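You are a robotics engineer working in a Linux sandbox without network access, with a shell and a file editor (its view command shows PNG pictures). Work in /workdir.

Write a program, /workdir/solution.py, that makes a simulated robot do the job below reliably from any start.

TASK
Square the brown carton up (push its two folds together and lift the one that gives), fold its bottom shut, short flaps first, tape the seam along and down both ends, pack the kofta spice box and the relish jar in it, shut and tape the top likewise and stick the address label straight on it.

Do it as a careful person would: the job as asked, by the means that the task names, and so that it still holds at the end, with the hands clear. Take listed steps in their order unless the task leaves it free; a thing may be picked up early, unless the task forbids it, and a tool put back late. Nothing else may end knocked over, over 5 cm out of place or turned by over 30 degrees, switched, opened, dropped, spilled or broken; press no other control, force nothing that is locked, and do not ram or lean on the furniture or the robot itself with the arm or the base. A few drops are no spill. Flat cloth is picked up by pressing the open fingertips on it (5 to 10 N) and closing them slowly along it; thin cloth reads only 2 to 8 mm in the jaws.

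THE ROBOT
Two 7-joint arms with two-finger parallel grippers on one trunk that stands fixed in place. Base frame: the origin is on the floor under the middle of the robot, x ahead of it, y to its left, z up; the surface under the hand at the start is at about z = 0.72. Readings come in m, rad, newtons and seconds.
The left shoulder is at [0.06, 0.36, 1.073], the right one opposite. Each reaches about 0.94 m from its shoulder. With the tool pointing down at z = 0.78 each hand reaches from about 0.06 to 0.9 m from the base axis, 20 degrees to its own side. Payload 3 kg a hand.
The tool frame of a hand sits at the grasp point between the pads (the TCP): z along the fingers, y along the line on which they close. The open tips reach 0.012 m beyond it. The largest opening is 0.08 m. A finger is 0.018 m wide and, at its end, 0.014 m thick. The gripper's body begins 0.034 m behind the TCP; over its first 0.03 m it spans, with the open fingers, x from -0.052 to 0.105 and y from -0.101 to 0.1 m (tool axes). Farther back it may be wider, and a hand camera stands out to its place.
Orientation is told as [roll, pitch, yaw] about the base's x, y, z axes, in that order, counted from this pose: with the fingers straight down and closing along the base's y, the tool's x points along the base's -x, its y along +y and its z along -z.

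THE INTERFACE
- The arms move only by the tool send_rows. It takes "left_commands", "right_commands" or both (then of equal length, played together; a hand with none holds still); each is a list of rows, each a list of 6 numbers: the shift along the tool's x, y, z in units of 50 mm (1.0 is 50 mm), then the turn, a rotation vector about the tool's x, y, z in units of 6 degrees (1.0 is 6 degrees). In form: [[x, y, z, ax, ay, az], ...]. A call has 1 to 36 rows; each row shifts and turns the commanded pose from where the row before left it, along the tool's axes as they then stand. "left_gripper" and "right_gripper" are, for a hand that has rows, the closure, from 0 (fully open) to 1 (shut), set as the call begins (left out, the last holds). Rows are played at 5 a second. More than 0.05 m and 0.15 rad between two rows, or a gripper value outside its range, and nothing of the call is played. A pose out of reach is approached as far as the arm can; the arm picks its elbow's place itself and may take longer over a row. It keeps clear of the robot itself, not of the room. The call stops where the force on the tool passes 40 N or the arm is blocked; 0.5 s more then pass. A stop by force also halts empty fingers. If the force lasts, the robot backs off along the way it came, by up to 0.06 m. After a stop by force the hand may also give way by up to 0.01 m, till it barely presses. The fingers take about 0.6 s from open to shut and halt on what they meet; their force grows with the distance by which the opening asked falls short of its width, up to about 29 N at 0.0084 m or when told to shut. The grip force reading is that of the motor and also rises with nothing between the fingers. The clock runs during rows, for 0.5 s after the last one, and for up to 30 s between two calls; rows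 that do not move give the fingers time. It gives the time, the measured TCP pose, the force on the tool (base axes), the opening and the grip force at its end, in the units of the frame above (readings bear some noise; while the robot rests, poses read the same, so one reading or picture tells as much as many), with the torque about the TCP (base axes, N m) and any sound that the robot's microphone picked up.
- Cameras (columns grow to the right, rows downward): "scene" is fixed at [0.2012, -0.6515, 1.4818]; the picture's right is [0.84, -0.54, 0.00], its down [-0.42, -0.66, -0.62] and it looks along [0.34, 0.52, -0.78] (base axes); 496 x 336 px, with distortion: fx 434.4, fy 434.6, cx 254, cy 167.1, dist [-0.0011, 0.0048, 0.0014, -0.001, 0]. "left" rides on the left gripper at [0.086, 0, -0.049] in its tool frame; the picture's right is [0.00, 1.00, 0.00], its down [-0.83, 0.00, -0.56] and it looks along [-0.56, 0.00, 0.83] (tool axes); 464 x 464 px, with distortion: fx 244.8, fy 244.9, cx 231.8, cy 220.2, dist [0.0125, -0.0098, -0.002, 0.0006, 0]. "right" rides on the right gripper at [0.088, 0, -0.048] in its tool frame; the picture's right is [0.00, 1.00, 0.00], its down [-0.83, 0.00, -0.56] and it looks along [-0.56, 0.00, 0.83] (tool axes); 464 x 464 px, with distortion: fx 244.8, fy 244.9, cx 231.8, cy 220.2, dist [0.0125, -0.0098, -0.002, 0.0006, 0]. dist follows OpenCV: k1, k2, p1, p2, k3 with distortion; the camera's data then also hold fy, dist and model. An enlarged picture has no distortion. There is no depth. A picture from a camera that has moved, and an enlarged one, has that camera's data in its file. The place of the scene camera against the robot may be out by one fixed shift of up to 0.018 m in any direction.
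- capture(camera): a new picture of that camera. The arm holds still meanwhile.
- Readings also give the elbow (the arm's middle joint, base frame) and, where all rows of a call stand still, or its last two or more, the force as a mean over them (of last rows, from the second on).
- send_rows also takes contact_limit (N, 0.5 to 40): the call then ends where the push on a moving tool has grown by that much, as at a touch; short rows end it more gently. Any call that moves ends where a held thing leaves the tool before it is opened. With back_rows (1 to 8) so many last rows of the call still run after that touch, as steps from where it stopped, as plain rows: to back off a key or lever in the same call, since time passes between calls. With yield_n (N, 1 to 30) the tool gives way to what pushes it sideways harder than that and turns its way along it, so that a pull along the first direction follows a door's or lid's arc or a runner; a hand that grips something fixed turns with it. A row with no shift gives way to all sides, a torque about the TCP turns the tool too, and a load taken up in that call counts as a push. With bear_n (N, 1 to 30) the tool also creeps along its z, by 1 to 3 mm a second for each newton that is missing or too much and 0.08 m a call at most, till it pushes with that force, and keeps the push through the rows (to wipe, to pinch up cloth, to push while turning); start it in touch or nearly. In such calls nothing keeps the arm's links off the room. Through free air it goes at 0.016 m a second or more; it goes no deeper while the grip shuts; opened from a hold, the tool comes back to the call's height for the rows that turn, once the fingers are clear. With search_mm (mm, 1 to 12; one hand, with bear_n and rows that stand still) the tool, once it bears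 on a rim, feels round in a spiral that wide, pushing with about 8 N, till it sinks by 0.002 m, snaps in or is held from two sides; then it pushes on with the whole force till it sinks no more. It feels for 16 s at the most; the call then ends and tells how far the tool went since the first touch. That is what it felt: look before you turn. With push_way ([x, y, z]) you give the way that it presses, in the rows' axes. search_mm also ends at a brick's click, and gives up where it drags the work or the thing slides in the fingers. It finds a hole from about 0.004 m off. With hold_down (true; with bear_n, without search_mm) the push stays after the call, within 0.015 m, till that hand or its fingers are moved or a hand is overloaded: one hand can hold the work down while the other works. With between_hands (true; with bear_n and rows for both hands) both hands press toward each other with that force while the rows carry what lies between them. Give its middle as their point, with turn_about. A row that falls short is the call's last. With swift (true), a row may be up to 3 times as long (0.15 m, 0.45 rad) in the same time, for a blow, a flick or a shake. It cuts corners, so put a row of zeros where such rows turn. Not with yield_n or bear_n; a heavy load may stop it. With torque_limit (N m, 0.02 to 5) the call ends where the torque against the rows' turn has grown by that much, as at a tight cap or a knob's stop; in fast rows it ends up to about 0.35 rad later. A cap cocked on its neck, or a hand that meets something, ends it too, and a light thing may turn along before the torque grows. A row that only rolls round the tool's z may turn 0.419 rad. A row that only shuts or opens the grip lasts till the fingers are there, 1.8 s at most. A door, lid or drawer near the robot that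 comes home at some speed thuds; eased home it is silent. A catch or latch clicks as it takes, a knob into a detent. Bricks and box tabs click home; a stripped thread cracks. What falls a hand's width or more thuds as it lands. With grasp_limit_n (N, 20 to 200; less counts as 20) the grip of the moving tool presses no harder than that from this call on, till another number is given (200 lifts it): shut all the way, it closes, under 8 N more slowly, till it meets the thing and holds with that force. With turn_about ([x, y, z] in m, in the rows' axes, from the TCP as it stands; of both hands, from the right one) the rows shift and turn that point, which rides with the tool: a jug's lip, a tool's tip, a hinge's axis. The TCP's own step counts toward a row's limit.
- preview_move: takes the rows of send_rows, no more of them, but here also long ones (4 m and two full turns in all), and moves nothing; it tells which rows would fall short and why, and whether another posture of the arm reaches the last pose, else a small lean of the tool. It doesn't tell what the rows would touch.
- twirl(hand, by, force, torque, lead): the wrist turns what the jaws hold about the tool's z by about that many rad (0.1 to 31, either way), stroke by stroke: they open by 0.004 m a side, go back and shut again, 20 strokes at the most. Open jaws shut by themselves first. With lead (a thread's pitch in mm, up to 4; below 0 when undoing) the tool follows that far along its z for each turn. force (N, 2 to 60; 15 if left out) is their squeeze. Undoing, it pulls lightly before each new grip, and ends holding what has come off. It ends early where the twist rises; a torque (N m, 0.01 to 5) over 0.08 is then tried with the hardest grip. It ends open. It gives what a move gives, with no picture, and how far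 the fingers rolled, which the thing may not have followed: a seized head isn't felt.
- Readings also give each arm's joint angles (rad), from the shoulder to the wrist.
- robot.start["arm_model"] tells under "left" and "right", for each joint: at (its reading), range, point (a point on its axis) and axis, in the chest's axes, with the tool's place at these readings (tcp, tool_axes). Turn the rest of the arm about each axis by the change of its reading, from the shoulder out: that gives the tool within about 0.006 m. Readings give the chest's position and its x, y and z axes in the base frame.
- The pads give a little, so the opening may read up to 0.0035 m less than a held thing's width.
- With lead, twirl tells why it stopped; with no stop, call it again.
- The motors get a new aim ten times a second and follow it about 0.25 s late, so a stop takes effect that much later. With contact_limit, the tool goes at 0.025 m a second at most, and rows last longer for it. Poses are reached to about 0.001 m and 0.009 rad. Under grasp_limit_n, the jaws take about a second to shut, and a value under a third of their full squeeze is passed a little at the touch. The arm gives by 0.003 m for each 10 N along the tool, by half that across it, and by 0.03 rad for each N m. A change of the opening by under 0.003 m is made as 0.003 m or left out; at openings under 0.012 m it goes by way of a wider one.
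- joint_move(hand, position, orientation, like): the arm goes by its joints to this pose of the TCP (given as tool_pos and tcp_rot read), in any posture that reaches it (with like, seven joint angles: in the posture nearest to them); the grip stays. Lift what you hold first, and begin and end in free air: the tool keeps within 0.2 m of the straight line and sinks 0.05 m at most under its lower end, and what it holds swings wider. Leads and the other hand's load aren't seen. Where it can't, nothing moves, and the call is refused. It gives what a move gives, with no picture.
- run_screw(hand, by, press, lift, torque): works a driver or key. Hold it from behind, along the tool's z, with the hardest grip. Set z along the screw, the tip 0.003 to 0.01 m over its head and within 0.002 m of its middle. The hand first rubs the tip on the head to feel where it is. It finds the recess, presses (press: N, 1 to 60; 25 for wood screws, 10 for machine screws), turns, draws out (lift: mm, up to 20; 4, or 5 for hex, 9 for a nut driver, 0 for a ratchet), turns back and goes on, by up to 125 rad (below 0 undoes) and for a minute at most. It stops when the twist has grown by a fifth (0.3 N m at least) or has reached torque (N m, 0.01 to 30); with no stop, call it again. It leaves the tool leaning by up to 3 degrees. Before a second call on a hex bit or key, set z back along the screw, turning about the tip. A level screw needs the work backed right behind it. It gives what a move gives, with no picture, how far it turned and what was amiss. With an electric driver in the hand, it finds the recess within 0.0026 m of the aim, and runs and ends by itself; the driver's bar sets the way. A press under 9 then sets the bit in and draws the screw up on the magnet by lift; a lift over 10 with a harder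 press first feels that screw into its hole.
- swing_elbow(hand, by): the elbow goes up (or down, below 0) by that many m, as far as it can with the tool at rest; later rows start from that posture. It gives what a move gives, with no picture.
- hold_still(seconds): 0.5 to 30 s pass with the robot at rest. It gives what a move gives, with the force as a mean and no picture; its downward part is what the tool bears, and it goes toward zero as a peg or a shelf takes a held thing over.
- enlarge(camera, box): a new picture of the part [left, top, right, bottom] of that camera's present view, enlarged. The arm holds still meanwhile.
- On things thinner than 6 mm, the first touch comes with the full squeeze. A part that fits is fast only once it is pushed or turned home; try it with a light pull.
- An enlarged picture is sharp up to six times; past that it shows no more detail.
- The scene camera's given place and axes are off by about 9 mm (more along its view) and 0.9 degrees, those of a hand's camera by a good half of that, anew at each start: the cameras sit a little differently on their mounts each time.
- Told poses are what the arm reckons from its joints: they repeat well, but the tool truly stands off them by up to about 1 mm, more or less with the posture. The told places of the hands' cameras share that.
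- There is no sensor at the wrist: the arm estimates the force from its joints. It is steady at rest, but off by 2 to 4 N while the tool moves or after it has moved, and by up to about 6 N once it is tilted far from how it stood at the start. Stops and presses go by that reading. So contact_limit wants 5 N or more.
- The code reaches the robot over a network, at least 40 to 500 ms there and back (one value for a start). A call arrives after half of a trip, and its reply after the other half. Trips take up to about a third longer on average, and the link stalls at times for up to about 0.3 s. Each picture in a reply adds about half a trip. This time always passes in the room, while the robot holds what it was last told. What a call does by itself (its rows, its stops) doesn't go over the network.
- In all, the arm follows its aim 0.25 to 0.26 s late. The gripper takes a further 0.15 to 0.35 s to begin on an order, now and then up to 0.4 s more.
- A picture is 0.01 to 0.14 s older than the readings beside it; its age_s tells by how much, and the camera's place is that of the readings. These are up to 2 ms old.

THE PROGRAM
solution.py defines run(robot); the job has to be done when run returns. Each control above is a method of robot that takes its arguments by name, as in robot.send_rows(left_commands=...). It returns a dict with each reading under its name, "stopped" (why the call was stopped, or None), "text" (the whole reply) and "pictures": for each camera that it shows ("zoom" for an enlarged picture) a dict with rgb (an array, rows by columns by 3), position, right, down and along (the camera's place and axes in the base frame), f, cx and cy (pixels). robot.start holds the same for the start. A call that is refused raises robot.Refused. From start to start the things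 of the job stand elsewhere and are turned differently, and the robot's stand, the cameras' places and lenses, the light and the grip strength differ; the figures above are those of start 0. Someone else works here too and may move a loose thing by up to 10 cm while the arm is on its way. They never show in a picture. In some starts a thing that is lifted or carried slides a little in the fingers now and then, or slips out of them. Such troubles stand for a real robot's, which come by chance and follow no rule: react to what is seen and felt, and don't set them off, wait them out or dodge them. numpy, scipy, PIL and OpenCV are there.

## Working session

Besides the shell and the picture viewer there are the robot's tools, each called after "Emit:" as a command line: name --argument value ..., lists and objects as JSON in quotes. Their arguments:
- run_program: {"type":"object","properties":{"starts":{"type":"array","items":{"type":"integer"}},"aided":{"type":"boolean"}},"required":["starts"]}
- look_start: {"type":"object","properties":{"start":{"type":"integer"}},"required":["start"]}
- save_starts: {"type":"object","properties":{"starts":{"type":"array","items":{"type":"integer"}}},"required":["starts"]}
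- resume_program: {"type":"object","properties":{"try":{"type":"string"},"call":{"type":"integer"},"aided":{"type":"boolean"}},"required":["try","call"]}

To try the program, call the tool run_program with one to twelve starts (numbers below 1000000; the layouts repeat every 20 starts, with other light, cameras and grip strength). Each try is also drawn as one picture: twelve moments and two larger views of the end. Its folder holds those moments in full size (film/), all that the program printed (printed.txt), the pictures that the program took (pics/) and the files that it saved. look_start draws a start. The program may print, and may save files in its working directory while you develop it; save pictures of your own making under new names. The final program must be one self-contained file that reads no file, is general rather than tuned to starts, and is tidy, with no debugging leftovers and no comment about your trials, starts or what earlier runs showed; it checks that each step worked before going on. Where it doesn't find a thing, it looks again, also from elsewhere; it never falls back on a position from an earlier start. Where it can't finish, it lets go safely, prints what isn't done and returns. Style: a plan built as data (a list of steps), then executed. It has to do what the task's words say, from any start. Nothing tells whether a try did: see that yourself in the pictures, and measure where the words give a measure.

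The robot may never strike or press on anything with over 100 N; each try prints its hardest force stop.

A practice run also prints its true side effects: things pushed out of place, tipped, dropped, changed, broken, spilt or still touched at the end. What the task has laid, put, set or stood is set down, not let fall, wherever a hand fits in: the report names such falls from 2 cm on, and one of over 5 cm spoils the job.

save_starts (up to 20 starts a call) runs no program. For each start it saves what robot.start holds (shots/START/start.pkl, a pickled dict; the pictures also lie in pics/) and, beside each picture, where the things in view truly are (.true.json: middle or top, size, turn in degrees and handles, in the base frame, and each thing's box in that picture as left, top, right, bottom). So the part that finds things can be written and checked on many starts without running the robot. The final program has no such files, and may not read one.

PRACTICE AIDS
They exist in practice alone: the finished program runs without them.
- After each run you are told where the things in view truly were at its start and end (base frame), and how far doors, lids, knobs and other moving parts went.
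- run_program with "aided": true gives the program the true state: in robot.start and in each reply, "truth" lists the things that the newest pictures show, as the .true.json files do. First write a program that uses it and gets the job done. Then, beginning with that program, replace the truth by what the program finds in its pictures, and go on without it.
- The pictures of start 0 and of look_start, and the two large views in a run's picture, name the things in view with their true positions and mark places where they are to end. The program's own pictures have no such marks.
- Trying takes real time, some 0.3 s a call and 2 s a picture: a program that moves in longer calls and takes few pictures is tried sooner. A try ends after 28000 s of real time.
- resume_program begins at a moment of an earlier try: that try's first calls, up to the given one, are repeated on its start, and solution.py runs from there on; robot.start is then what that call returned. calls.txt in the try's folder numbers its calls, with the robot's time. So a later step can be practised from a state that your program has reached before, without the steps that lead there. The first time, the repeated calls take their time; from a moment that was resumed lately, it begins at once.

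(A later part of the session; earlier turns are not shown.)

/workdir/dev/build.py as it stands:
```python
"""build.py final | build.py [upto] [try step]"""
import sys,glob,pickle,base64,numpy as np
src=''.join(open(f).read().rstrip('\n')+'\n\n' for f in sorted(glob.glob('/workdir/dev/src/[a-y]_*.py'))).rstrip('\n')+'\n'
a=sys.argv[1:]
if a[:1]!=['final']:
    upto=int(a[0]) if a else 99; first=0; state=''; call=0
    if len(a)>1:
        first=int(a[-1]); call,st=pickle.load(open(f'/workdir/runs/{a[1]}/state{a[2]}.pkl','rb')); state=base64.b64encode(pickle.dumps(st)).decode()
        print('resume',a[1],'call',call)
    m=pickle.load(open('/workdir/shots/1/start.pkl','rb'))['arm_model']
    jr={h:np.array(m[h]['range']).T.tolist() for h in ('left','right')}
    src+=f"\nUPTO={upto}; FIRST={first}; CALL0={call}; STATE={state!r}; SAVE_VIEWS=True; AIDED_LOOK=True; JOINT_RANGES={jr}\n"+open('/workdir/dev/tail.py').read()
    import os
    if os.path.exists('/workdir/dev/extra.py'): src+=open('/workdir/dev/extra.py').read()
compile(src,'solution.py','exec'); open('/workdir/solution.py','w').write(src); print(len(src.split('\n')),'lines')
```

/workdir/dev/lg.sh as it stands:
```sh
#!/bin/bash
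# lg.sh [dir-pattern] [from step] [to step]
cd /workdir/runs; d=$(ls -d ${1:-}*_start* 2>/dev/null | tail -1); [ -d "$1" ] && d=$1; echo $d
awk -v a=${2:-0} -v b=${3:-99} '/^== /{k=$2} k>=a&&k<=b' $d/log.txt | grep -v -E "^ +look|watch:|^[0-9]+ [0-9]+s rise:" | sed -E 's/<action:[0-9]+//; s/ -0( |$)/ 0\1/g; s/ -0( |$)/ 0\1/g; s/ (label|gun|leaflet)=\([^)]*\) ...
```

```bash
cd /workdir/dev; python build.py && timeout 500 python dry.py nokin 8 11 2 7 2>&1 | tail -30
```

```text
2118 lines
8 slide 91 sq 10 stand [ 0.48 -0.18] work [ 0.48 -0.19 30.  ] room 14 reach 32 moves 0 pushed 40 t=736s cpu 9 
11 slide 47 sq 19 stand [ 0.46 -0.16] work [ 0.46 -0.16 30.  ] room 10 reach 11 moves 2 pushed 50 t=794s cpu 12 
2 slide 76 sq 18 stand [ 0.48 -0.16] work [ 0.49 -0.16 30.  ] room 25 reach 30 moves 1 pushed 20 t=765s cpu 10 
7 slide 138 sq 16 stand [ 0.48 -0.22] work [ 0.47  -0.235 30.   ] room 20 reach 35 moves 2 pushed 67 t=800s cpu 11 
```

Emit:
run_program --starts '[88,91,82,87,84,86,89,90,92,93]' --aided true

```text
start 88: the program ran to its end; ended at 947 s after 431 calls; force stops 0; side effects: none; picture: runs/099_start88/film.png
truly, at the start (base frame, m): brown carton middle [0.51, -0.131, 0.722], turned -108.0 degrees; kofta spice box middle [0.389, 0.166, 0.74], turned -67.0 degrees; brown carton inside top [0.468, -0.117, 0.798], turned -108.0 degrees; relish jar middle [0.53, 0.296, 0.752], turned -72.0 degrees; address label middle [0.543, 0.103, 0.795], turned -83.0 degrees; label feeder middle [0.569, 0.106, 0.757], turned -83.0 degrees; brown carton back top flap middle [0.548, -0.301, 0.731], turned to 0.0 degrees (shut 90.0, open 0.0); brown carton back wall middle [0.463, -0.274, 0.731], turned to 178.0 degrees (shut 90.0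, open 0.0); brown carton right top flap middle [0.533, -0.333, 0.724], turned to -0.0 degrees (shut 90.0, open 0.0); brown carton right wall middle [0.452, -0.307, 0.724], turned to 2.0 degrees (shut 90.0, open 0.0); brown carton front top flap middle [0.594, -0.159, 0.722], turned to 0.0 degrees (shut 90.0, open 0.0); brown carton back bottom flap middle [0.379, -0.246, 0.731], turned to 0.0 degrees (shut 90.0, open 0.0); brown carton left bottom flap middle [0.44, -0.071, 0.728], turned to 0.0 degrees (shut 90.0, open 0.0); brown carton left top flap middle [0.602, -0.124, 0.728], turned to 0.0 degrees (shut 90.0, open 0.0); brown carton right bottom flap middle [0.372, -0.28, 0.724], turned to -0.0 degrees (shut 90.0, open 0.0); brown carton left wall middle [0.521, -0.098, 0.728], turned to 2.0 degrees (shut 90.0, open 0.0)
truly, at the end (base frame, m): brown carton middle [0.476, -0.106, 0.773], turned 29.0 degrees; address label middle [0.487, -0.149, 0.825], turned -60.0 degrees; brown carton front top flap middle [0.495, -0.139, 0.823], turned to 90.1 degrees (shut 90.0, open 0.0); brown carton left top flap middle [0.45, -0.208, 0.819], turned to 89.8 degrees (shut 90.0, open 0.0); brown carton back top flap middle [0.535, -0.205, 0.823], turned to 90.0 degrees (shut 90.0, open 0.0); brown carton left wall middle [0.417, -0.227, 0.772], turned to 89.2 degrees (shut 90.0, open 0.0); brown carton back wall middle [0.553, -0.239, 0.772], turned to 90.8 degrees (shut 90.0, open 0.0); brown carton right top flap middle [0.579, -0.136, 0.819], turned to 89.8 degrees (shut 90.0, open 0.0); red tape gun middle [0.492, -0.505, 0.749], turned 7.0 degrees; brown carton right wall middle [0.612, -0.117, 0.772], turned to 89.2 degrees (shut 90.0, open 0.0); label feeder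 middle [0.569, 0.106, 0.757], turned -83.0 degrees
truly, parts that move: brown carton back top flap turns from 90 (shut) to 0 (open) degrees: 0 at the start, -99.5 to 90.7 on the way, 90 at the end; brown carton back wall turns from 90 (shut) to 0 (open) degrees: 178 at the start, 45 to 178 on the way, 90.8 at the end; brown carton right top flap turns from 90 (shut) to 0 (open) degrees: -0 at the start, -0 to 121.6 on the way, 89.8 at the end; brown carton right wall turns from 90 (shut) to 0 (open) degrees: 2 at the start, 2 to 135 on the way, 89.2 at the end; brown carton front top flap turns from 90 (shut) to 0 (open) degrees: 0 at the start, -99 to 90.3 on the way, 90.1 at the end; brown carton back bottom flap turns from 90 (shut) to 0 (open) degrees: 0 at the start, -19.5 to 90.5 on the way, 90 at the end; brown carton left bottom flap turns from 90 (shut) to 0 (open) degrees: 0 at the start, 0 to 114 on the way, 89.7 at the end; brown carton left top flap turns from 90 (shut) to 0 (open) degrees: 0 at the start, -0.7 to 118.7 on the way, 89.8 at the end
Trouble on trying to pack the relish jar: the jar is not where it was
Trouble on trying to tape the top: the gun is not where it was
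The carton is packed, taped and labelled.

start 91: the program ran to its end; ended at 932 s after 447 calls; force stops 0; side effects: none; picture: runs/099_start91/film.png
truly, at the start (base frame, m): brown carton middle [0.405, -0.066, 0.722], turned -103.0 degrees; kofta spice box middle [0.323, 0.307, 0.74], turned 113.0 degrees; brown carton inside top [0.361, -0.056, 0.798], turned -103.0 degrees; relish jar middle [0.445, 0.141, 0.752], turned 89.0 degrees; address label middle [0.568, 0.109, 0.795], turned -96.0 degrees; brown carton back top flap middle [0.456, -0.233, 0.731], turned to 0.0 degrees (shut 90.0, open 0.0); brown carton right top flap middle [0.444, -0.266, 0.724], turned to -0.0 degrees (shut 90.0, open 0.0); leaflet middle [0.761, -0.238, 0.853], turned -94.0 degrees; brown carton front top flap middle [0.491, -0.087, 0.722], turned to 0.0 degrees (shut 90.0, open 0.0); brown carton back wall middle [0.37, -0.212, 0.731], turned to 178.0 degrees (shut 90.0, open 0.0); brown carton left top flap middle [0.496, -0.052, 0.728], turned to 0.0 degrees (shut 90.0, open 0.0); brown carton right wall middle [0.362, -0.246, 0.724], turned to 2.0 degrees (shut 90.0, open 0.0); brown carton left wall middle [0.413, -0.032, 0.728], turned to 2.0 degrees (shut 90.0, open 0.0); red tape gun middle [0.452, -0.475, 0.749], turned 31.0 degrees; brown carton back bottom flap middle [0.283, -0.191, 0.731], turned to 0.0 degrees (shut 90.0, open 0.0); brown carton right bottom flap middle [0.279, -0.226, 0.724], turned to -0.0 degrees (shut 90.0, open 0.0)
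truly, at the end (base frame, m): brown carton middle [0.453, -0.076, 0.773], turned 28.0 degrees; address label middle [0.461, -0.116, 0.825], turned -61.0 degrees; brown carton front top flap middle [0.471, -0.11, 0.823], turned to 90.2 degrees (shut 90.0, open 0.0); brown carton left top flap middle [0.424, -0.178, 0.819], turned to 89.9 degrees (shut 90.0, open 0.0); brown carton back top flap middle [0.509, -0.177, 0.823], turned to 90.0 degrees (shut 90.0, open 0.0); brown carton left wall middle [0.391, -0.196, 0.772], turned to 89.2 degrees (shut 90.0, open 0.0); brown carton back wall middle [0.526, -0.211, 0.772], turned to 90.8 degrees (shut 90.0, open 0.0); brown carton right top flap middle [0.555, -0.109, 0.819], turned to 89.9 degrees (shut 90.0, open 0.0); red tape gun middle [0.45, -0.475, 0.749], turned 33.0 degrees; brown carton right wall middle [0.589, -0.091, 0.772], turned to 89.2 degrees (shut 90.0, open 0.0); label feeder middle [0.594, 0.106, 0.757], turned -96.0 degrees; leaflet middle [0.764, -0.238, 0.853], turned -93.0 degrees
truly, parts that move: brown carton back top flap turns from 90 (shut) to 0 (open) degrees: 0 at the start, -99.9 to 90.6 on the way, 90 at the end; brown carton right top flap turns from 90 (shut) to 0 (open) degrees: -0 at the start, -0 to 118 on the way, 89.9 at the end; brown carton front top flap turns from 90 (shut) to 0 (open) degrees: 0 at the start, -99.2 to 90.3 on the way, 90.2 at the end; brown carton back wall turns from 90 (shut) to 0 (open) degrees: 178 at the start, 45 to 178 on the way, 90.8 at the end; brown carton left top flap turns from 90 (shut) to 0 (open) degrees: 0 at the start, -1.1 to 121.7 on the way, 89.9 at the end; brown carton right wall turns from 90 (shut) to 0 (open) degrees: 2 at the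 start, 2 to 135 on the way, 89.2 at the end; brown carton left wall turns from 90 (shut) to 0 (open) degrees: 2 at the start, 2 to 135 on the way, 89.2 at the end; brown carton back bottom flap turns from 90 (shut) to 0 (open) degrees: 0 at the start, -36.8 to 90.3 on the way, 90 at the end
Trouble on trying to pack the relish jar: stopped in row 8 (right hand): the held thing left the tool; the com
The carton is packed, taped and labelled.

start 82: the program ran to its end; ended at 934 s after 431 calls; force stops 0; side effects: none; picture: runs/099_start82/film.png
truly, at the start (base frame, m): brown carton middle [0.513, -0.157, 0.722], turned -107.0 degrees; kofta spice box middle [0.416, 0.185, 0.74], turned -137.0 degrees; brown carton inside top [0.47, -0.145, 0.798], turned -107.0 degrees; relish jar middle [0.461, 0.051, 0.752], turned -33.0 degrees; address label middle [0.609, 0.103, 0.795], turned -112.0 degrees; label feeder middle [0.634, 0.093, 0.757], turned -112.0 degrees; brown carton back wall middle [0.47, -0.301, 0.731], turned to 178.0 degrees (shut 90.0, open 0.0); brown carton back bottom flap middle [0.385, -0.276, 0.731], turned to 0.0 degrees (shut 90.0, open 0.0); brown carton right wall middle [0.46, -0.335, 0.724], turned to 2.0 degrees (shut 90.0, open 0.0); brown carton back top flap middle [0.556, -0.326, 0.731], turned to 0.0 degrees (shut 90.0, open 0.0); brown carton right bottom flap middle [0.379, -0.31, 0.724], turned to -0.0 degrees (shut 90.0, open 0.0); brown carton front bottom flap middle [0.428, -0.132, 0.722], turned to 0.0 degrees (shut 90.0, open 0.0); brown carton left wall middle [0.523, -0.124, 0.728], turned to 2.0 degrees (shut 90.0, open 0.0); brown carton left bottom flap middle [0.442, -0.099, 0.728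], turned to 0.0 degrees (shut 90.0, open 0.0); brown carton right top flap middle [0.542, -0.359, 0.724], turned to -0.0 degrees (shut 90.0, open 0.0); brown carton front top flap middle [0.598, -0.183, 0.722], turned to 0.0 degrees (shut 90.0, open 0.0)
truly, at the end (base frame, m): brown carton middle [0.47, -0.087, 0.773], turned 28.0 degrees; address label middle [0.48, -0.128, 0.825], turned -62.0 degrees; brown carton front top flap middle [0.487, -0.12, 0.823], turned to 90.1 degrees (shut 90.0, open 0.0); brown carton left top flap middle [0.441, -0.188, 0.819], turned to 89.8 degrees (shut 90.0, open 0.0); brown carton back top flap middle [0.525, -0.188, 0.823], turned to 90.0 degrees (shut 90.0, open 0.0); brown carton back wall middle [0.543, -0.222, 0.772], turned to 90.8 degrees (shut 90.0, open 0.0); brown carton left wall middle [0.407, -0.206, 0.772], turned to 89.2 degrees (shut 90.0, open 0.0); brown carton right top flap middle [0.572, -0.12, 0.819], turned to 89.8 degrees (shut 90.0, open 0.0); brown carton right wall middle [0.605, -0.102, 0.772], turned to 89.2 degrees (shut 90.0, open 0.0); red tape gun middle [0.529, -0.518, 0.749], turned 12.0 degrees; label feeder middle [0.634, 0.092, 0.757], turned -111.0 degrees
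truly, parts that move: brown carton back wall turns from 90 (shut) to 0 (open) degrees: 178 at the start, 45 to 178 on the way, 90.8 at the end; brown carton back bottom flap turns from 90 (shut) to 0 (open) degrees: 0 at the start, -18.7 to 90.5 on the way, 90 at the end; brown carton right wall turns from 90 (shut) to 0 (open) degrees: 2 at the start, 2 to 135 on the way, 89.2 at the end; brown carton back top flap turns from 90 (shut) to 0 (open) degrees: 0 at the start, -99 to 90.6 on the way, 90 at the end; brown carton right bottom flap turns from 90 (shut) to 0 (open) degrees: -0 at the start, -0 to 117.4 on the way, 89.7 at the end; brown carton front bottom flap turns from 90 (shut) to 0 (open) degrees: 0 at the start, -2.4 to 90.3 on the way, 89.9 at the end; brown carton left wall turns from 90 (shut) to 0 (open) degrees: 2 at the start, 2 to 135 on the way, 89.2 at the end; brown carton left bottom flap turns from 90 (shut) to 0 (open) degrees: 0 at the start, 0 to 116.8 on the way, 89.7 at the end
The carton is packed, taped and labelled.

start 87: the program ran to its end; ended at 50 s after 36 calls; force stops 0; side effects: none; picture: runs/099_start87/film.png
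truly, at the start (base frame, m): brown carton middle [0.489, -0.215, 0.722], turned -86.0 degrees; kofta spice box middle [0.405, 0.08, 0.74], turned 60.0 degrees; brown carton inside top [0.444, -0.219, 0.798], turned -86.0 degrees; relish jar middle [0.4, -0.021, 0.752], turned 126.0 degrees; address label middle [0.587, -0.024, 0.795], turned -91.0 degrees; brown carton back wall middle [0.5, -0.365, 0.731], turned to 178.0 degrees (shut 90.0, open 0.0); label feeder middle [0.613, -0.025, 0.757], turned -91.0 degrees; red tape gun middle [0.477, -0.559, 0.749], turned 11.0 degrees; brown carton back bottom flap middle [0.411, -0.371, 0.731], turned to 0.0 degrees (shut 90.0, open 0.0); brown carton back top flap middle [0.588, -0.358, 0.731], turned to 0.0 degrees (shut 90.0, open 0.0); brown carton front bottom flap middle [0.4, -0.222, 0.722], turned to 0.0 degrees (shut 90.0, open 0.0); brown carton front top flap middle [0.577, -0.209, 0.722], turned to 0.0 degrees (shut 90.0, open 0.0); brown carton left wall middle [0.486, -0.18, 0.728], turned to 2.0 degrees (shut 90.0, open 0.0); brown carton left bottom flap middle [0.402, -0.186, 0.728], turned to 0.0 degrees (shut 90.0, open 0.0); brown carton left top flap middle [0.571, -0.174, 0.728], turned to 0.0 degrees (shut 90.0, open 0.0); leaflet middle [0.831, -0.281, 0.853], turned -77.0 degrees
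truly, at the end (base frame, m): brown carton middle [0.489, -0.215, 0.722], turned -86.0 degrees; kofta spice box middle [0.405, 0.08, 0.74], turned 60.0 degrees; brown carton inside top [0.444, -0.219, 0.798], turned -86.0 degrees; relish jar middle [0.4, -0.021, 0.752], turned 126.0 degrees; address label middle [0.587, -0.024, 0.795], turned -91.0 degrees; red tape gun middle [0.477, -0.559, 0.749], turned 11.0 degrees; brown carton right bottom flap middle [0.418, -0.406, 0.724], turned to -0.0 degrees (shut 90.0, open 0.0); brown carton right wall middle [0.502, -0.4, 0.724], turned to 2.0 degrees (shut 90.0, open 0.0); brown carton back bottom flap middle [0.411, -0.371, 0.731], turned to 0.0 degrees (shut 90.0, open 0.0); brown carton back wall middle [0.5, -0.365, 0.731], turned to 178.0 degrees (shut 90.0, open 0.0); brown carton back top flap middle [0.588, -0.358, 0.731], turned to 0.0 degrees (shut 90.0, open 0.0)
truly, parts that move: brown carton back wall turns from 90 (shut) to 0 (open) degrees: 178 at the start, 178 to 178 on the way, 178 at the end; brown carton back bottom flap turns from 90 (shut) to 0 (open) degrees: 0 at the start, 0 to 0 on the way, 0 at the end; brown carton back top flap turns from 90 (shut) to 0 (open) degrees: 0 at the start, 0 to 0 on the way, 0 at the end; brown carton front bottom flap turns from 90 (shut) to 0 (open) degrees: 0 at the start, 0 to 0 on the way, 0 at the end; brown carton front top flap turns from 90 (shut) to 0 (open) degrees: 0 at the start, 0 to 0 on the way, 0 at the end; brown carton left wall turns from 90 (shut) to 0 (open) degrees: 2 at the start, 2 to 2 on the way, 2 at the end; brown carton left bottom flap turns from 90 (shut) to 0 (open) degrees: 0 at the start, 0 to 0 on the way, 0 at the end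; brown carton left top flap turns from 90 (shut) to 0 (open) degrees: 0 at the start, 0 to 0 on the way, 0 at the end
Trouble on trying to look over the table: the label is nowhere to be seen
Trouble on trying to look over the table: the label is nowhere to be seen
Trouble on trying to look over the table: the label is nowhere to be seen
Stopped, as it doesn't work. Not done: look over the table; make room; lay the flat carton clear; square the c

start 84: the program ran to its end; ended at 1083 s after 415 calls; force stops 0; side effects: none; picture: runs/099_start84/film.png
truly, at the start (base frame, m): brown carton middle [0.493, -0.256, 0.722], turned -70.0 degrees; kofta spice box middle [0.499, 0.092, 0.74], turned 28.0 degrees; brown carton inside top [0.451, -0.271, 0.798], turned -70.0 degrees; relish jar middle [0.503, -0.029, 0.752], turned -13.0 degrees; address label middle [0.654, 0.002, 0.795], turned -65.0 degrees; label feeder middle [0.678, 0.013, 0.757], turned -65.0 degrees; brown carton back wall middle [0.544, -0.397, 0.731], turned to 178.0 degrees (shut 90.0, open 0.0); brown carton back bottom flap middle [0.46, -0.427, 0.731], turned to 0.0 degrees (shut 90.0, open 0.0); red tape gun middle [0.518, -0.606, 0.749], turned 13.0 degrees; brown carton back top flap middle [0.627, -0.367, 0.731], turned to 0.0 degrees (shut 90.0, open 0.0); leaflet middle [0.808, -0.348, 0.853], turned -93.0 degrees; brown carton front bottom flap middle [0.41, -0.286, 0.722], turned to 0.0 degrees (shut 90.0, open 0.0); brown carton left wall middle [0.482, -0.223, 0.728], turned to 2.0 degrees (shut 90.0, open 0.0); brown carton left bottom flap middle [0.402, -0.251, 0.728], turned to 0.0 degrees (shut 90.0, open 0.0); brown carton front top flap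 middle [0.577, -0.226, 0.722], turned to 0.0 degrees (shut 90.0, open 0.0); brown carton left top flap middle [0.562, -0.194, 0.728], turned to 0.0 degrees (shut 90.0, open 0.0)
truly, at the end (base frame, m): brown carton middle [0.504, -0.153, 0.773], turned 21.0 degrees; address label middle [0.51, -0.198, 0.825], turned -68.0 degrees; brown carton front top flap middle [0.518, -0.189, 0.823], turned to 90.1 degrees (shut 90.0, open 0.0); brown carton back top flap middle [0.548, -0.26, 0.823], turned to 90.0 degrees (shut 90.0, open 0.0); brown carton left top flap middle [0.465, -0.251, 0.819], turned to 89.8 degrees (shut 90.0, open 0.0); brown carton back wall middle [0.562, -0.296, 0.772], turned to 90.9 degrees (shut 90.0, open 0.0); brown carton left wall middle [0.429, -0.265, 0.773], turned to 89.1 degrees (shut 90.0, open 0.0); brown carton right top flap middle [0.602, -0.198, 0.819], turned to 89.8 degrees (shut 90.0, open 0.0); brown carton right wall middle [0.637, -0.184, 0.773], turned to 89.1 degrees (shut 90.0, open 0.0); red tape gun middle [0.513, -0.602, 0.749], turned 13.0 degrees; leaflet middle [0.808, -0.348, 0.853], turned -93.0 degrees; label feeder middle [0.678, 0.013, 0.757], turned -65.0 degrees
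truly, parts that move: brown carton back wall turns from 90 (shut) to 0 (open) degrees: 178 at the start, 45 to 178 on the way, 90.9 at the end; brown carton back bottom flap turns from 90 (shut) to 0 (open) degrees: 0 at the start, -15.6 to 90.5 on the way, 90 at the end; brown carton back top flap turns from 90 (shut) to 0 (open) degrees: 0 at the start, -99.3 to 90.6 on the way, 90 at the end; brown carton front bottom flap turns from 90 (shut) to 0 (open) degrees: 0 at the start, -2.3 to 90.3 on the way, 90 at the end; brown carton left wall turns from 90 (shut) to 0 (open) degrees: 2 at the start, 2 to 135 on the way, 89.1 at the end; brown carton left bottom flap turns from 90 (shut) to 0 (open) degrees: 0 at the start, 0 to 116 on the way, 89.7 at the end; brown carton front top flap turns from 90 (shut) to 0 (open) degrees: 0 at the start, -99 to 90.3 on the way, 90.1 at the end; brown carton left top flap turns from 90 (shut) to 0 (open) degrees: 0 at the start, 0 to 120.9 on the way, 89.8 at the end
The carton is packed, taped and labelled.

start 86: the program ran to its end; ended at 1025 s after 420 calls; force stops 0; side effects: none; picture: runs/099_start86/film.png
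truly, at the start (base frame, m): brown carton middle [0.6, -0.125, 0.722], turned -90.0 degrees; kofta spice box middle [0.475, 0.192, 0.74], turned 3.0 degrees; brown carton inside top [0.555, -0.125, 0.798], turned -90.0 degrees; relish jar middle [0.496, 0.027, 0.752], turned 95.0 degrees; address label middle [0.695, 0.13, 0.795], turned -90.0 degrees; label feeder middle [0.721, 0.13, 0.757], turned -90.0 degrees; brown carton back wall middle [0.6, -0.275, 0.731], turned to 178.0 degrees (shut 90.0, open 0.0); brown carton right wall middle [0.6, -0.31, 0.724], turned to 2.0 degrees (shut 90.0, open 0.0); brown carton back bottom flap middle [0.511, -0.275, 0.731], turned to 0.0 degrees (shut 90.0, open 0.0); brown carton right bottom flap middle [0.515, -0.31, 0.724], turned to -0.0 degrees (shut 90.0, open 0.0); brown carton back top flap middle [0.689, -0.275, 0.731], turned to 0.0 degrees (shut 90.0, open 0.0); brown carton right top flap middle [0.685, -0.31, 0.724], turned to -0.0 degrees (shut 90.0, open 0.0); brown carton front bottom flap middle [0.511, -0.125, 0.722], turned to 0.0 degrees (shut 90.0, open 0.0); brown carton left wall middle [0.6, -0.09, 0.728], turned to 2.0 degrees (shut 90.0, open 0.0); brown carton front top flap middle [0.689, -0.125, 0.722], turned to 0.0 degrees (shut 90.0, open 0.0); brown carton left bottom flap middle [0.515, -0.09, 0.728], turned to 0.0 degrees (shut 90.0, open 0.0)
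truly, at the end (base frame, m): brown carton middle [0.512, -0.09, 0.773], turned 20.0 degrees; address label middle [0.514, -0.136, 0.825], turned -70.0 degrees; brown carton front top flap middle [0.525, -0.126, 0.823], turned to 90.1 degrees (shut 90.0, open 0.0); brown carton back top flap middle [0.555, -0.197, 0.823], turned to 90.0 degrees (shut 90.0, open 0.0); brown carton left top flap middle [0.471, -0.185, 0.819], turned to 89.8 degrees (shut 90.0, open 0.0); brown carton back wall middle [0.568, -0.233, 0.772], turned to 91.6 degrees (shut 90.0, open 0.0); brown carton right top flap middle [0.61, -0.137, 0.819], turned to 89.8 degrees (shut 90.0, open 0.0); brown carton left wall middle [0.435, -0.2, 0.772], turned to 88.4 degrees (shut 90.0, open 0.0); brown carton right wall middle [0.645, -0.123, 0.772], turned to 88.4 degrees (shut 90.0, open 0.0); red tape gun middle [0.56, -0.55, 0.749], turned 12.0 degrees
truly, parts that move: brown carton back wall turns from 90 (shut) to 0 (open) degrees: 178 at the start, 45 to 178 on the way, 91.6 at the end; brown carton right wall turns from 90 (shut) to 0 (open) degrees: 2 at the start, 2 to 135 on the way, 88.4 at the end; brown carton back bottom flap turns from 90 (shut) to 0 (open) degrees: 0 at the start, -19.5 to 90.3 on the way, 90 at the end; brown carton right bottom flap turns from 90 (shut) to 0 (open) degrees: -0 at the start, -0 to 113.4 on the way, 89.7 at the end; brown carton back top flap turns from 90 (shut) to 0 (open) degrees: 0 at the start, -98.4 to 90.3 on the way, 90 at the end; brown carton right top flap turns from 90 (shut) to 0 (open) degrees: -0 at the start, -0 to 121 on the way, 89.8 at the end; brown carton front bottom flap turns from 90 (shut) to 0 (open) degrees: 0 at the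 start, -2.3 to 90.3 on the way, 89.9 at the end; brown carton left wall turns from 90 (shut) to 0 (open) degrees: 2 at the start, 2 to 135 on the way, 88.4 at the end
Trouble on trying to make room: stopped in row 5 (left hand): the held thing left the tool; the commanded pose
The carton is packed, taped and labelled.

start 89: the program ran to its end; ended at 871 s after 404 calls; force stops 0; side effects: none; picture: runs/099_start89/film.png
truly, at the start (base frame, m): brown carton middle [0.569, -0.215, 0.722], turned -96.0 degrees; kofta spice box middle [0.6, -0.003, 0.74], turned -99.0 degrees; brown carton inside top [0.525, -0.21, 0.798], turned -96.0 degrees; relish jar middle [0.611, 0.164, 0.752], turned -70.0 degrees; address label middle [0.722, 0.042, 0.795], turned -79.0 degrees; brown carton back bottom flap middle [0.464, -0.354, 0.731], turned to 0.0 degrees (shut 90.0, open 0.0); brown carton front bottom flap middle [0.481, -0.205, 0.722], turned to 0.0 degrees (shut 90.0, open 0.0); brown carton back wall middle [0.552, -0.364, 0.731], turned to 178.0 degrees (shut 90.0, open 0.0); brown carton left bottom flap middle [0.489, -0.17, 0.728], turned to 0.0 degrees (shut 90.0, open 0.0); brown carton left wall middle [0.573, -0.18, 0.728], turned to 2.0 degrees (shut 90.0, open 0.0); label feeder middle [0.748, 0.047, 0.757], turned -79.0 degrees; brown carton back top flap middle [0.641, -0.374, 0.731], turned to 0.0 degrees (shut 90.0, open 0.0); brown carton front top flap middle [0.657, -0.225, 0.722], turned to 0.0 degrees (shut 90.0, open 0.0); brown carton left top flap middle [0.657, -0.189, 0.728], turned to 0.0 degrees (shut 90.0, open 0.0); red tape gun middle [0.616, -0.566, 0.749], turned -12.0 degrees
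truly, at the end (base frame, m): brown carton middle [0.537, -0.073, 0.773], turned 15.0 degrees; address label middle [0.537, -0.117, 0.825], turned -75.0 degrees; brown carton front top flap middle [0.547, -0.11, 0.823], turned to 90.1 degrees (shut 90.0, open 0.0); brown carton back top flap middle [0.571, -0.184, 0.823], turned to 90.0 degrees (shut 90.0, open 0.0); brown carton left top flap middle [0.488, -0.165, 0.819], turned to 89.8 degrees (shut 90.0, open 0.0); brown carton back wall middle [0.581, -0.22, 0.772], turned to 91.5 degrees (shut 90.0, open 0.0); brown carton right top flap middle [0.63, -0.129, 0.819], turned to 89.8 degrees (shut 90.0, open 0.0); brown carton left wall middle [0.451, -0.176, 0.772], turned to 88.5 degrees (shut 90.0, open 0.0); brown carton right wall middle [0.667, -0.118, 0.772], turned to 88.5 degrees (shut 90.0, open 0.0); red tape gun middle [0.618, -0.566, 0.749], turned -11.0 degrees; label feeder middle [0.748, 0.047, 0.757], turned -79.0 degrees
truly, parts that move: brown carton back bottom flap turns from 90 (shut) to 0 (open) degrees: 0 at the start, -15.6 to 90.5 on the way, 90 at the end; brown carton front bottom flap turns from 90 (shut) to 0 (open) degrees: 0 at the start, -2.4 to 90.2 on the way, 90 at the end; brown carton back wall turns from 90 (shut) to 0 (open) degrees: 178 at the start, 45 to 178 on the way, 91.5 at the end; brown carton left bottom flap turns from 90 (shut) to 0 (open) degrees: 0 at the start, 0 to 116.1 on the way, 89.7 at the end; brown carton left wall turns from 90 (shut) to 0 (open) degrees: 2 at the start, 2 to 135 on the way, 88.5 at the end; brown carton back top flap turns from 90 (shut) to 0 (open) degrees: 0 at the start, -99.6 to 90.5 on the way, 90 at the end; brown carton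 front top flap turns from 90 (shut) to 0 (open) degrees: 0 at the start, -99.5 to 90.3 on the way, 90.1 at the end; brown carton left top flap turns from 90 (shut) to 0 (open) degrees: 0 at the start, 0 to 119.1 on the way, 89.8 at the end
Trouble on trying to turn it upright: left hand out of reach, approached as far as the arm can: row 5 (row 5: 
The carton is packed, taped and labelled.

start 90: the program ran to its end; ended at 328 s after 141 calls; force stops 3, the hardest at 45 N; side effects: none; picture: runs/099_start90/film.png
truly, at the start (base frame, m): brown carton middle [0.6, -0.225, 0.722], turned -90.0 degrees; kofta spice box middle [0.516, 0.037, 0.74], turned -58.0 degrees; brown carton inside top [0.555, -0.225, 0.798], turned -90.0 degrees; relish jar middle [0.597, 0.071, 0.752], turned 86.0 degrees; address label middle [0.695, 0.03, 0.795], turned -90.0 degrees; brown carton back bottom flap middle [0.511, -0.375, 0.731], turned to 0.0 degrees (shut 90.0, open 0.0); brown carton right bottom flap middle [0.515, -0.41, 0.724], turned to -0.0 degrees (shut 90.0, open 0.0); brown carton front bottom flap middle [0.511, -0.225, 0.722], turned to 0.0 degrees (shut 90.0, open 0.0); brown carton left bottom flap middle [0.515, -0.19, 0.728], turned to 0.0 degrees (shut 90.0, open 0.0); brown carton back wall middle [0.6, -0.375, 0.731], turned to 178.0 degrees (shut 90.0, open 0.0); brown carton right wall middle [0.6, -0.41, 0.724], turned to 2.0 degrees (shut 90.0, open 0.0); brown carton left wall middle [0.6, -0.19, 0.728], turned to 2.0 degrees (shut 90.0, open 0.0); brown carton back top flap middle [0.689, -0.375, 0.731], turned to 0.0 degrees (shut 90.0, open 0.0); brown carton right top flap middle [0.685, -0.41, 0.724], turned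 to -0.0 degrees (shut 90.0, open 0.0); brown carton front top flap middle [0.689, -0.225, 0.722], turned to 0.0 degrees (shut 90.0, open 0.0); brown carton left top flap middle [0.685, -0.19, 0.728], turned to 0.0 degrees (shut 90.0, open 0.0)
truly, at the end (base frame, m): brown carton middle [0.526, -0.159, 0.846], turned -65.0 degrees; kofta spice box middle [0.46, 0.121, 0.74], turned -90.0 degrees; brown carton inside top [0.596, -0.127, 0.891], turned -65.0 degrees; relish jar middle [0.61, 0.18, 0.752], turned 26.0 degrees; address label middle [0.694, 0.031, 0.795], turned -91.0 degrees; brown carton left bottom flap middle [0.559, -0.049, 0.924], turned to 36.4 degrees (shut 90.0, open 0.0); brown carton front bottom flap middle [0.525, -0.16, 0.935], turned to -1.1 degrees (shut 90.0, open 0.0); brown carton right bottom flap middle [0.633, -0.206, 0.92], turned to 45.4 degrees (shut 90.0, open 0.0); brown carton left wall middle [0.55, -0.028, 0.846], turned to 87.9 degrees (shut 90.0, open 0.0); brown carton back bottom flap middle [0.678, -0.095, 0.934], turned to -16.5 degrees (shut 90.0, open 0.0); brown carton right wall middle [0.644, -0.231, 0.846], turned to 87.9 degrees (shut 90.0, open 0.0); brown carton back wall middle [0.668, -0.1, 0.846], turned to 92.1 degrees (shut 90.0, open 0.0); brown carton left top flap middle [0.551, -0.029, 0.762], turned to 1.3 degrees (shut 90.0, open 0.0); brown carton right top flap middle [0.644, -0.231, 0.762], turned to 0.0 degrees (shut 90.0, open 0.0); brown carton front top flap middle [0.526, -0.159, 0.758], turned to -0.2 degrees (shut 90.0, open 0.0); brown carton back top flap middle [0.667, -0.1, 0.758], turned to 1.2 degrees (shut 90.0, open 0.0)
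truly, parts that move: brown carton back bottom flap turns from 90 (shut) to 0 (open) degrees: 0 at the start, -33.6 to 0 on the way, -16.5 at the end; brown carton right bottom flap turns from 90 (shut) to 0 (open) degrees: -0 at the start, -0 to 81.4 on the way, 45.4 at the end; brown carton front bottom flap turns from 90 (shut) to 0 (open) degrees: 0 at the start, -7.4 to 0.3 on the way, -1.1 at the end; brown carton left bottom flap turns from 90 (shut) to 0 (open) degrees: 0 at the start, 0 to 73.3 on the way, 36.4 at the end; brown carton back wall turns from 90 (shut) to 0 (open) degrees: 178 at the start, 45 to 178 on the way, 92.1 at the end; brown carton right wall turns from 90 (shut) to 0 (open) degrees: 2 at the start, 2 to 135 on the way, 87.9 at the end; brown carton left wall turns from 90 (shut) to 0 (open) degrees: 2 at the start, 2 to 135 on the way, 87.9 at the end; brown carton back top flap turns from 90 (shut) to 0 (open) degrees: 0 at the start, -0.1 to 3.2 on the way, 1.2 at the end
Trouble on trying to fold the bottom's short flaps: stopped in row 22 (right hand): the force on the tool pass
Trouble on trying to fold the bottom's short flaps: stopped in row 26 (right hand): the force on the tool pass
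Trouble on trying to fold the bottom's short flaps: stopped in row 29 (right hand): the force on the tool pass
Stopped, as it doesn't work. Not done: fold the bottom's short flaps; turn it for taping; fold the bottom's lo

start 92: the program ran to its end; ended at 971 s after 433 calls; force stops 0; side effects: none; picture: runs/099_start92/film.png
truly, at the start (base frame, m): brown carton middle [0.551, -0.242, 0.722], turned -95.0 degrees; kofta spice box middle [0.523, 0.051, 0.74], turned -19.0 degrees; brown carton inside top [0.506, -0.238, 0.798], turned -95.0 degrees; relish jar middle [0.74, -0.098, 0.752], turned -22.0 degrees; address label middle [0.738, 0.025, 0.795], turned -68.0 degrees; brown carton back bottom flap middle [0.45, -0.384, 0.731], turned to 0.0 degrees (shut 90.0, open 0.0); brown carton back wall middle [0.538, -0.391, 0.731], turned to 178.0 degrees (shut 90.0, open 0.0); brown carton front bottom flap middle [0.462, -0.234, 0.722], turned to 0.0 degrees (shut 90.0, open 0.0); brown carton back top flap middle [0.627, -0.398, 0.731], turned to 0.0 degrees (shut 90.0, open 0.0); brown carton left bottom flap middle [0.469, -0.199, 0.728], turned to 0.0 degrees (shut 90.0, open 0.0); brown carton left wall middle [0.553, -0.207, 0.728], turned to 2.0 degrees (shut 90.0, open 0.0); label feeder middle [0.763, 0.034, 0.757], turned -68.0 degrees; brown carton front top flap middle [0.639, -0.249, 0.722], turned to 0.0 degrees (shut 90.0, open 0.0); brown carton left top flap middle [0.638, -0.214, 0.728], turned to 0.0 degrees (shut 90.0, open 0.0)
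truly, at the end (base frame, m): brown carton middle [0.548, -0.117, 0.773], turned 13.0 degrees; address label middle [0.549, -0.159, 0.825], turned -76.0 degrees; brown carton front top flap middle [0.556, -0.154, 0.823], turned to 90.1 degrees (shut 90.0, open 0.0); brown carton back top flap middle [0.577, -0.229, 0.823], turned to 90.0 degrees (shut 90.0, open 0.0); brown carton left top flap middle [0.495, -0.207, 0.819], turned to 89.8 degrees (shut 90.0, open 0.0); brown carton back wall middle [0.586, -0.266, 0.772], turned to 91.6 degrees (shut 90.0, open 0.0); brown carton right top flap middle [0.639, -0.176, 0.819], turned to 89.8 degrees (shut 90.0, open 0.0); brown carton left wall middle [0.458, -0.216, 0.773], turned to 88.4 degrees (shut 90.0, open 0.0); brown carton right wall middle [0.676, -0.167, 0.773], turned to 88.4 degrees (shut 90.0, open 0.0); label feeder middle [0.763, 0.034, 0.757], turned -68.0 degrees
truly, parts that move: brown carton back bottom flap turns from 90 (shut) to 0 (open) degrees: 0 at the start, -17.1 to 90.3 on the way, 90 at the end; brown carton back wall turns from 90 (shut) to 0 (open) degrees: 178 at the start, 45 to 178 on the way, 91.6 at the end; brown carton front bottom flap turns from 90 (shut) to 0 (open) degrees: 0 at the start, -2.3 to 90.2 on the way, 90 at the end; brown carton back top flap turns from 90 (shut) to 0 (open) degrees: 0 at the start, -99 to 90.3 on the way, 90 at the end; brown carton left bottom flap turns from 90 (shut) to 0 (open) degrees: 0 at the start, 0 to 114.6 on the way, 89.7 at the end; brown carton left wall turns from 90 (shut) to 0 (open) degrees: 2 at the start, 2 to 135 on the way, 88.4 at the end; brown carton front top flap turns from 90 (shut) to 0 (open) degrees: 0 at the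 start, -99.1 to 90.3 on the way, 90.1 at the end; brown carton left top flap turns from 90 (shut) to 0 (open) degrees: 0 at the start, -0.1 to 118.4 on the way, 89.8 at the end
Trouble on trying to turn it upright: left hand out of reach, approached as far as the arm can: row 4 (row 4: 
The carton is packed, taped and labelled.

start 93: the program ran to its end; ended at 961 s after 399 calls; force stops 0; side effects: none; picture: runs/099_start93/film.png
truly, at the start (base frame, m): brown carton middle [0.494, -0.071, 0.722], turned -65.0 degrees; kofta spice box middle [0.466, 0.274, 0.74], turned -163.0 degrees; brown carton inside top [0.454, -0.09, 0.798], turned -65.0 degrees; relish jar middle [0.373, 0.12, 0.752], turned -113.0 degrees; address label middle [0.587, 0.148, 0.795], turned -69.0 degrees; label feeder middle [0.611, 0.158, 0.757], turned -69.0 degrees; brown carton back top flap middle [0.638, -0.169, 0.731], turned to 0.0 degrees (shut 90.0, open 0.0); leaflet middle [0.845, -0.209, 0.853], turned -88.0 degrees; brown carton back wall middle [0.558, -0.207, 0.731], turned to 178.0 degrees (shut 90.0, open 0.0); brown carton front top flap middle [0.575, -0.033, 0.722], turned to 0.0 degrees (shut 90.0, open 0.0); brown carton left top flap middle [0.556, -0.003, 0.728], turned to 0.0 degrees (shut 90.0, open 0.0); brown carton back bottom flap middle [0.477, -0.244, 0.731], turned to 0.0 degrees (shut 90.0, open 0.0); brown carton left wall middle [0.48, -0.039, 0.728], turned to 2.0 degrees (shut 90.0, open 0.0); brown carton front bottom flap middle [0.414, -0.109, 0.722], turned to 0.0 degrees (shut 90.0, open 0.0); brown carton left bottom flap middle [0.403, -0.075, 0.728], turned to 0.0 degrees (shut 90.0, open 0.0); red tape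 gun middle [0.542, -0.51, 0.749], turned 13.0 degrees
truly, at the end (base frame, m): brown carton middle [0.513, -0.108, 0.773], turned 24.0 degrees; address label middle [0.523, -0.152, 0.825], turned -66.0 degrees; brown carton front top flap middle [0.528, -0.143, 0.823], turned to 90.1 degrees (shut 90.0, open 0.0); brown carton back top flap middle [0.564, -0.212, 0.823], turned to 90.0 degrees (shut 90.0, open 0.0); brown carton left top flap middle [0.478, -0.206, 0.819], turned to 89.8 degrees (shut 90.0, open 0.0); brown carton back wall middle [0.579, -0.247, 0.772], turned to 91.8 degrees (shut 90.0, open 0.0); brown carton left wall middle [0.444, -0.223, 0.772], turned to 88.2 degrees (shut 90.0, open 0.0); brown carton right top flap middle [0.614, -0.149, 0.819], turned to 89.8 degrees (shut 90.0, open 0.0); red tape gun middle [0.548, -0.51, 0.749], turned 16.0 degrees; brown carton right wall middle [0.648, -0.132, 0.772], turned to 88.2 degrees (shut 90.0, open 0.0); label feeder middle [0.611, 0.158, 0.757], turned -69.0 degrees; leaflet middle [0.845, -0.209, 0.853], turned -88.0 degrees
truly, parts that move: brown carton back top flap turns from 90 (shut) to 0 (open) degrees: 0 at the start, -98.7 to 90.3 on the way, 90 at the end; brown carton back wall turns from 90 (shut) to 0 (open) degrees: 178 at the start, 45 to 178 on the way, 91.8 at the end; brown carton front top flap turns from 90 (shut) to 0 (open) degrees: 0 at the start, -98.3 to 90.3 on the way, 90.1 at the end; brown carton left top flap turns from 90 (shut) to 0 (open) degrees: 0 at the start, 0 to 119.2 on the way, 89.8 at the end; brown carton back bottom flap turns from 90 (shut) to 0 (open) degrees: 0 at the start, -14.3 to 90.4 on the way, 90 at the end; brown carton left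 wall turns from 90 (shut) to 0 (open) degrees: 2 at the start, 2 to 135 on the way, 88.2 at the end; brown carton front bottom flap turns from 90 (shut) to 0 (open) degrees: 0 at the start, -2.3 to 90.3 on the way, 89.9 at the end; brown carton left bottom flap turns from 90 (shut) to 0 (open) degrees: 0 at the start, 0 to 111.8 on the way, 89.7 at the end
Trouble on trying to make room: the jar is not where it was
The carton is packed, taped and labelled.
```

```bash
cd /workdir/dev; python sm.py 099; W=220 ./lg.sh 099_start87 0 40 | head -70
```

```text
099_start82 last 22 | c 470 -87 773 y28 t90 w89 t 90 90 90 90
099_start84 last 22 | c 504 -153 773 y21 t90 w89 t 90 90 90 90
099_start86 last 22 | c 512 -90 773 y20 t90 w88 t 90 90 90 90
     1/26 relocate:1403 STOP the held thing left the tool; the commanded p
     1 rouble('stopped in row 5 (left hand): the held thing left the tool; the commanded pose is now the 
099_start87 last 0 | c 489 -215 722 y-86 t0 w2 b 0 ? 0 0 t 0 ? 0 0
     0 rouble('the label is nowhere to be seen') 47
     0 rouble('the label is nowhere to be seen') 47
     0 rouble('the label is nowhere to be seen') 47
099_start88 last 22 | c 476 -106 773 y29 t90 w89 t 90 90 90 90
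     10/168 turn_over:1561 *gun 494 -508 749 y7 t0
     13 rouble('the jar is not where it was') 1196
     18 rouble('the gun is not where it was') 1196
     limits  forces 20L28@peel_label:1788
099_start89 last 22 | c 537 -73 773 y15 t90 w88 t 90 90 90 90
     10/171 turn_over:1558 reach
     10 rouble('left hand out of reach, approached as far as the arm can: row 5 (row 5: the arm is stretch
099_start90 last 6 | c 526 -159 846 y-65 t90 w88 b 36 45 -1 -16 t 1 0 0 1
     6/102 fold_short_flaps_together:1530 STOP the force on the tool passed its limit at 44 
     6 rouble('stopped in row 22 (right hand): the force on the tool passed its limit at 44 N (the readin
     6/121 fold_short_flaps_together:1530 STOP the force on the tool passed its limit at 42 
     6 rouble('stopped in row 26 (right hand): the force on the tool passed its limit at 42 N (the readin
     6/132 fold_short_flaps_together:1530 STOP the force on the tool passed its limit at 45 
     6 rouble('stopped in row 29 (right hand): the force on the tool passed its limit at 45 N (the readin
099_start91 last 22 | c 453 -76 773 y28 t90 w89 t 90 90 90 90
     13/243 pack:1742 STOP the held thing left the tool; the commanded p
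     13/243 pack:1742 thud
     13 rouble('stopped in row 8 (right hand): the held thing left the tool; the commanded pose is now the
099_start92 last 22 | c 548 -117 773 y13 t90 w88 t 90 90 90 90
     4/85 stand_up:1501 *label 739 25 801 y-68 t0
     4/86 set_down:1365 *label 738 25 795 y-68 t0
     10/185 turn_over:1558 reach
     10 rouble('left hand out of reach, approached as far as the arm can: row 4 (row 4: the arm is stretch
099_start93 last 22 | c 513 -108 773 y24 t90 w88 t 90 90 90 90
     1/22 take:1343 *jar 349 66 752 y-114 t0
     1 rouble('the jar is not where it was') 1196
099_start87
== 0 look over the table (call 0)
1 2s survey:1247 |L 488 120 1127 F 0 -1 0 w79.9 e-0 |R 488 -400 1126 F 1 -2 -1 w79.9 e-0 | c 489 -215 722 y-86 t0 w2 b 0 ? 0 0 t 0 ? 0 0 
4 6s seek:1183<survey:1250 |L 426 100 1096 F 0 -1 1 w79.9 e-2 |R 449 -520 1080 F 1 -1 0 w79.9 e7 | = 
6 9s seek:1183<survey:1250 |L 646 100 1095 F 0 0 0 w79.9 e5 |R 450 -520 1079 F 1 -2 0 w79.9 e7 | = 
8 12s seek:1183<survey:1250 |L 616 320 1096 F 0 0 1 w79.9 e1 |R 450 -520 1080 F 0 -3 0 w79.9 e7 | = 
10 15s seek:1183<survey:1250 |L 426 319 1096 F 1 0 1 w79.9 e-1 |R 450 -520 1079 F 0 -3 0 w79.9 e7 | = 
!! TROUBLE Trouble('the label is nowhere to be seen') 47
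   cpu 2s  carton=(0.486,-0.218,-84)[3,-3,2] sh 2 fl 0 0 0 0 | c 489 -215 722 y-86 t0 w2 b 0 ? 0 0 t 0 ? 0 0
== 0 look over the table (call 12)
13 19s survey:1247 |L 488 120 1127 F -1 0 1 w79.9 e-1 |R 487 -400 1127 F 1 -2 -1 w79.9 e-0 | = 
16 22s seek:1183<survey:1250 |L 426 100 1096 F 0 -1 1 w79.9 e-3 |R 450 -520 1079 F 1 0 0 w79.9 e7 | = 
18 26s seek:1183<survey:1250 |L 646 100 1095 F 0 -1 1 w79.9 e7 |R 450 -520 1080 F 1 -1 0 w79.9 e7 | = 
20 29s seek:1183<survey:1250 |L 616 320 1095 F 0 0 1 w79.9 e1 |R 450 -520 1079 F 0 -1 0 w79.9 e7 | = 
22 32s seek:1183<survey:1250 |L 426 320 1095 F 0 -1 1 w79.9 e-2 |R 450 -520 1079 F 0 -1 1 w79.9 e7 | = 
!! TROUBLE Trouble('the label is nowhere to be seen') 47
   cpu 2s  carton=(0.486,-0.218,-84)[3,-3,2] sh 2 fl 0 0 0 0 | c 489 -215 722 y-86 t0 w2 b 0 ? 0 0 t 0 ? 0 0
== 0 look over the table (call 24)
25 36s survey:1247 |L 488 120 1126 F 0 1 1 w79.9 e-1 |R 487 -400 1127 F -1 -1 0 w79.9 e-0 | = 
28 39s seek:1183<survey:1250 |L 426 100 1096 F 0 0 1 w79.9 e-3 |R 449 -520 1080 F 1 -2 -1 w79.9 e7 | = 
30 42s seek:1183<survey:1250 |L 646 100 1095 F 0 -1 2 w79.9 e8 |R 450 -520 1080 F 0 -1 0 w79.9 e7 | = 
32 46s seek:1183<survey:1250 |L 616 320 1096 F 0 0 2 w79.9 e2 |R 450 -520 1080 F 0 -1 -1 w79.9 e7 | = 
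34 49s seek:1183<survey:1250 |L 426 320 1096 F 0 1 2 w79.9 e-4 |R 450 -520 1080 F 0 0 -1 w79.9 e7 | = 
!! TROUBLE Trouble('the label is nowhere to be seen') 47
   cpu 2s  carton=(0.486,-0.218,-84)[3,-3,2] sh 2 fl 0 0 0 0 | c 489 -215 722 y-86 t0 w2 b 0 ? 0 0 t 0 ? 0 0
```

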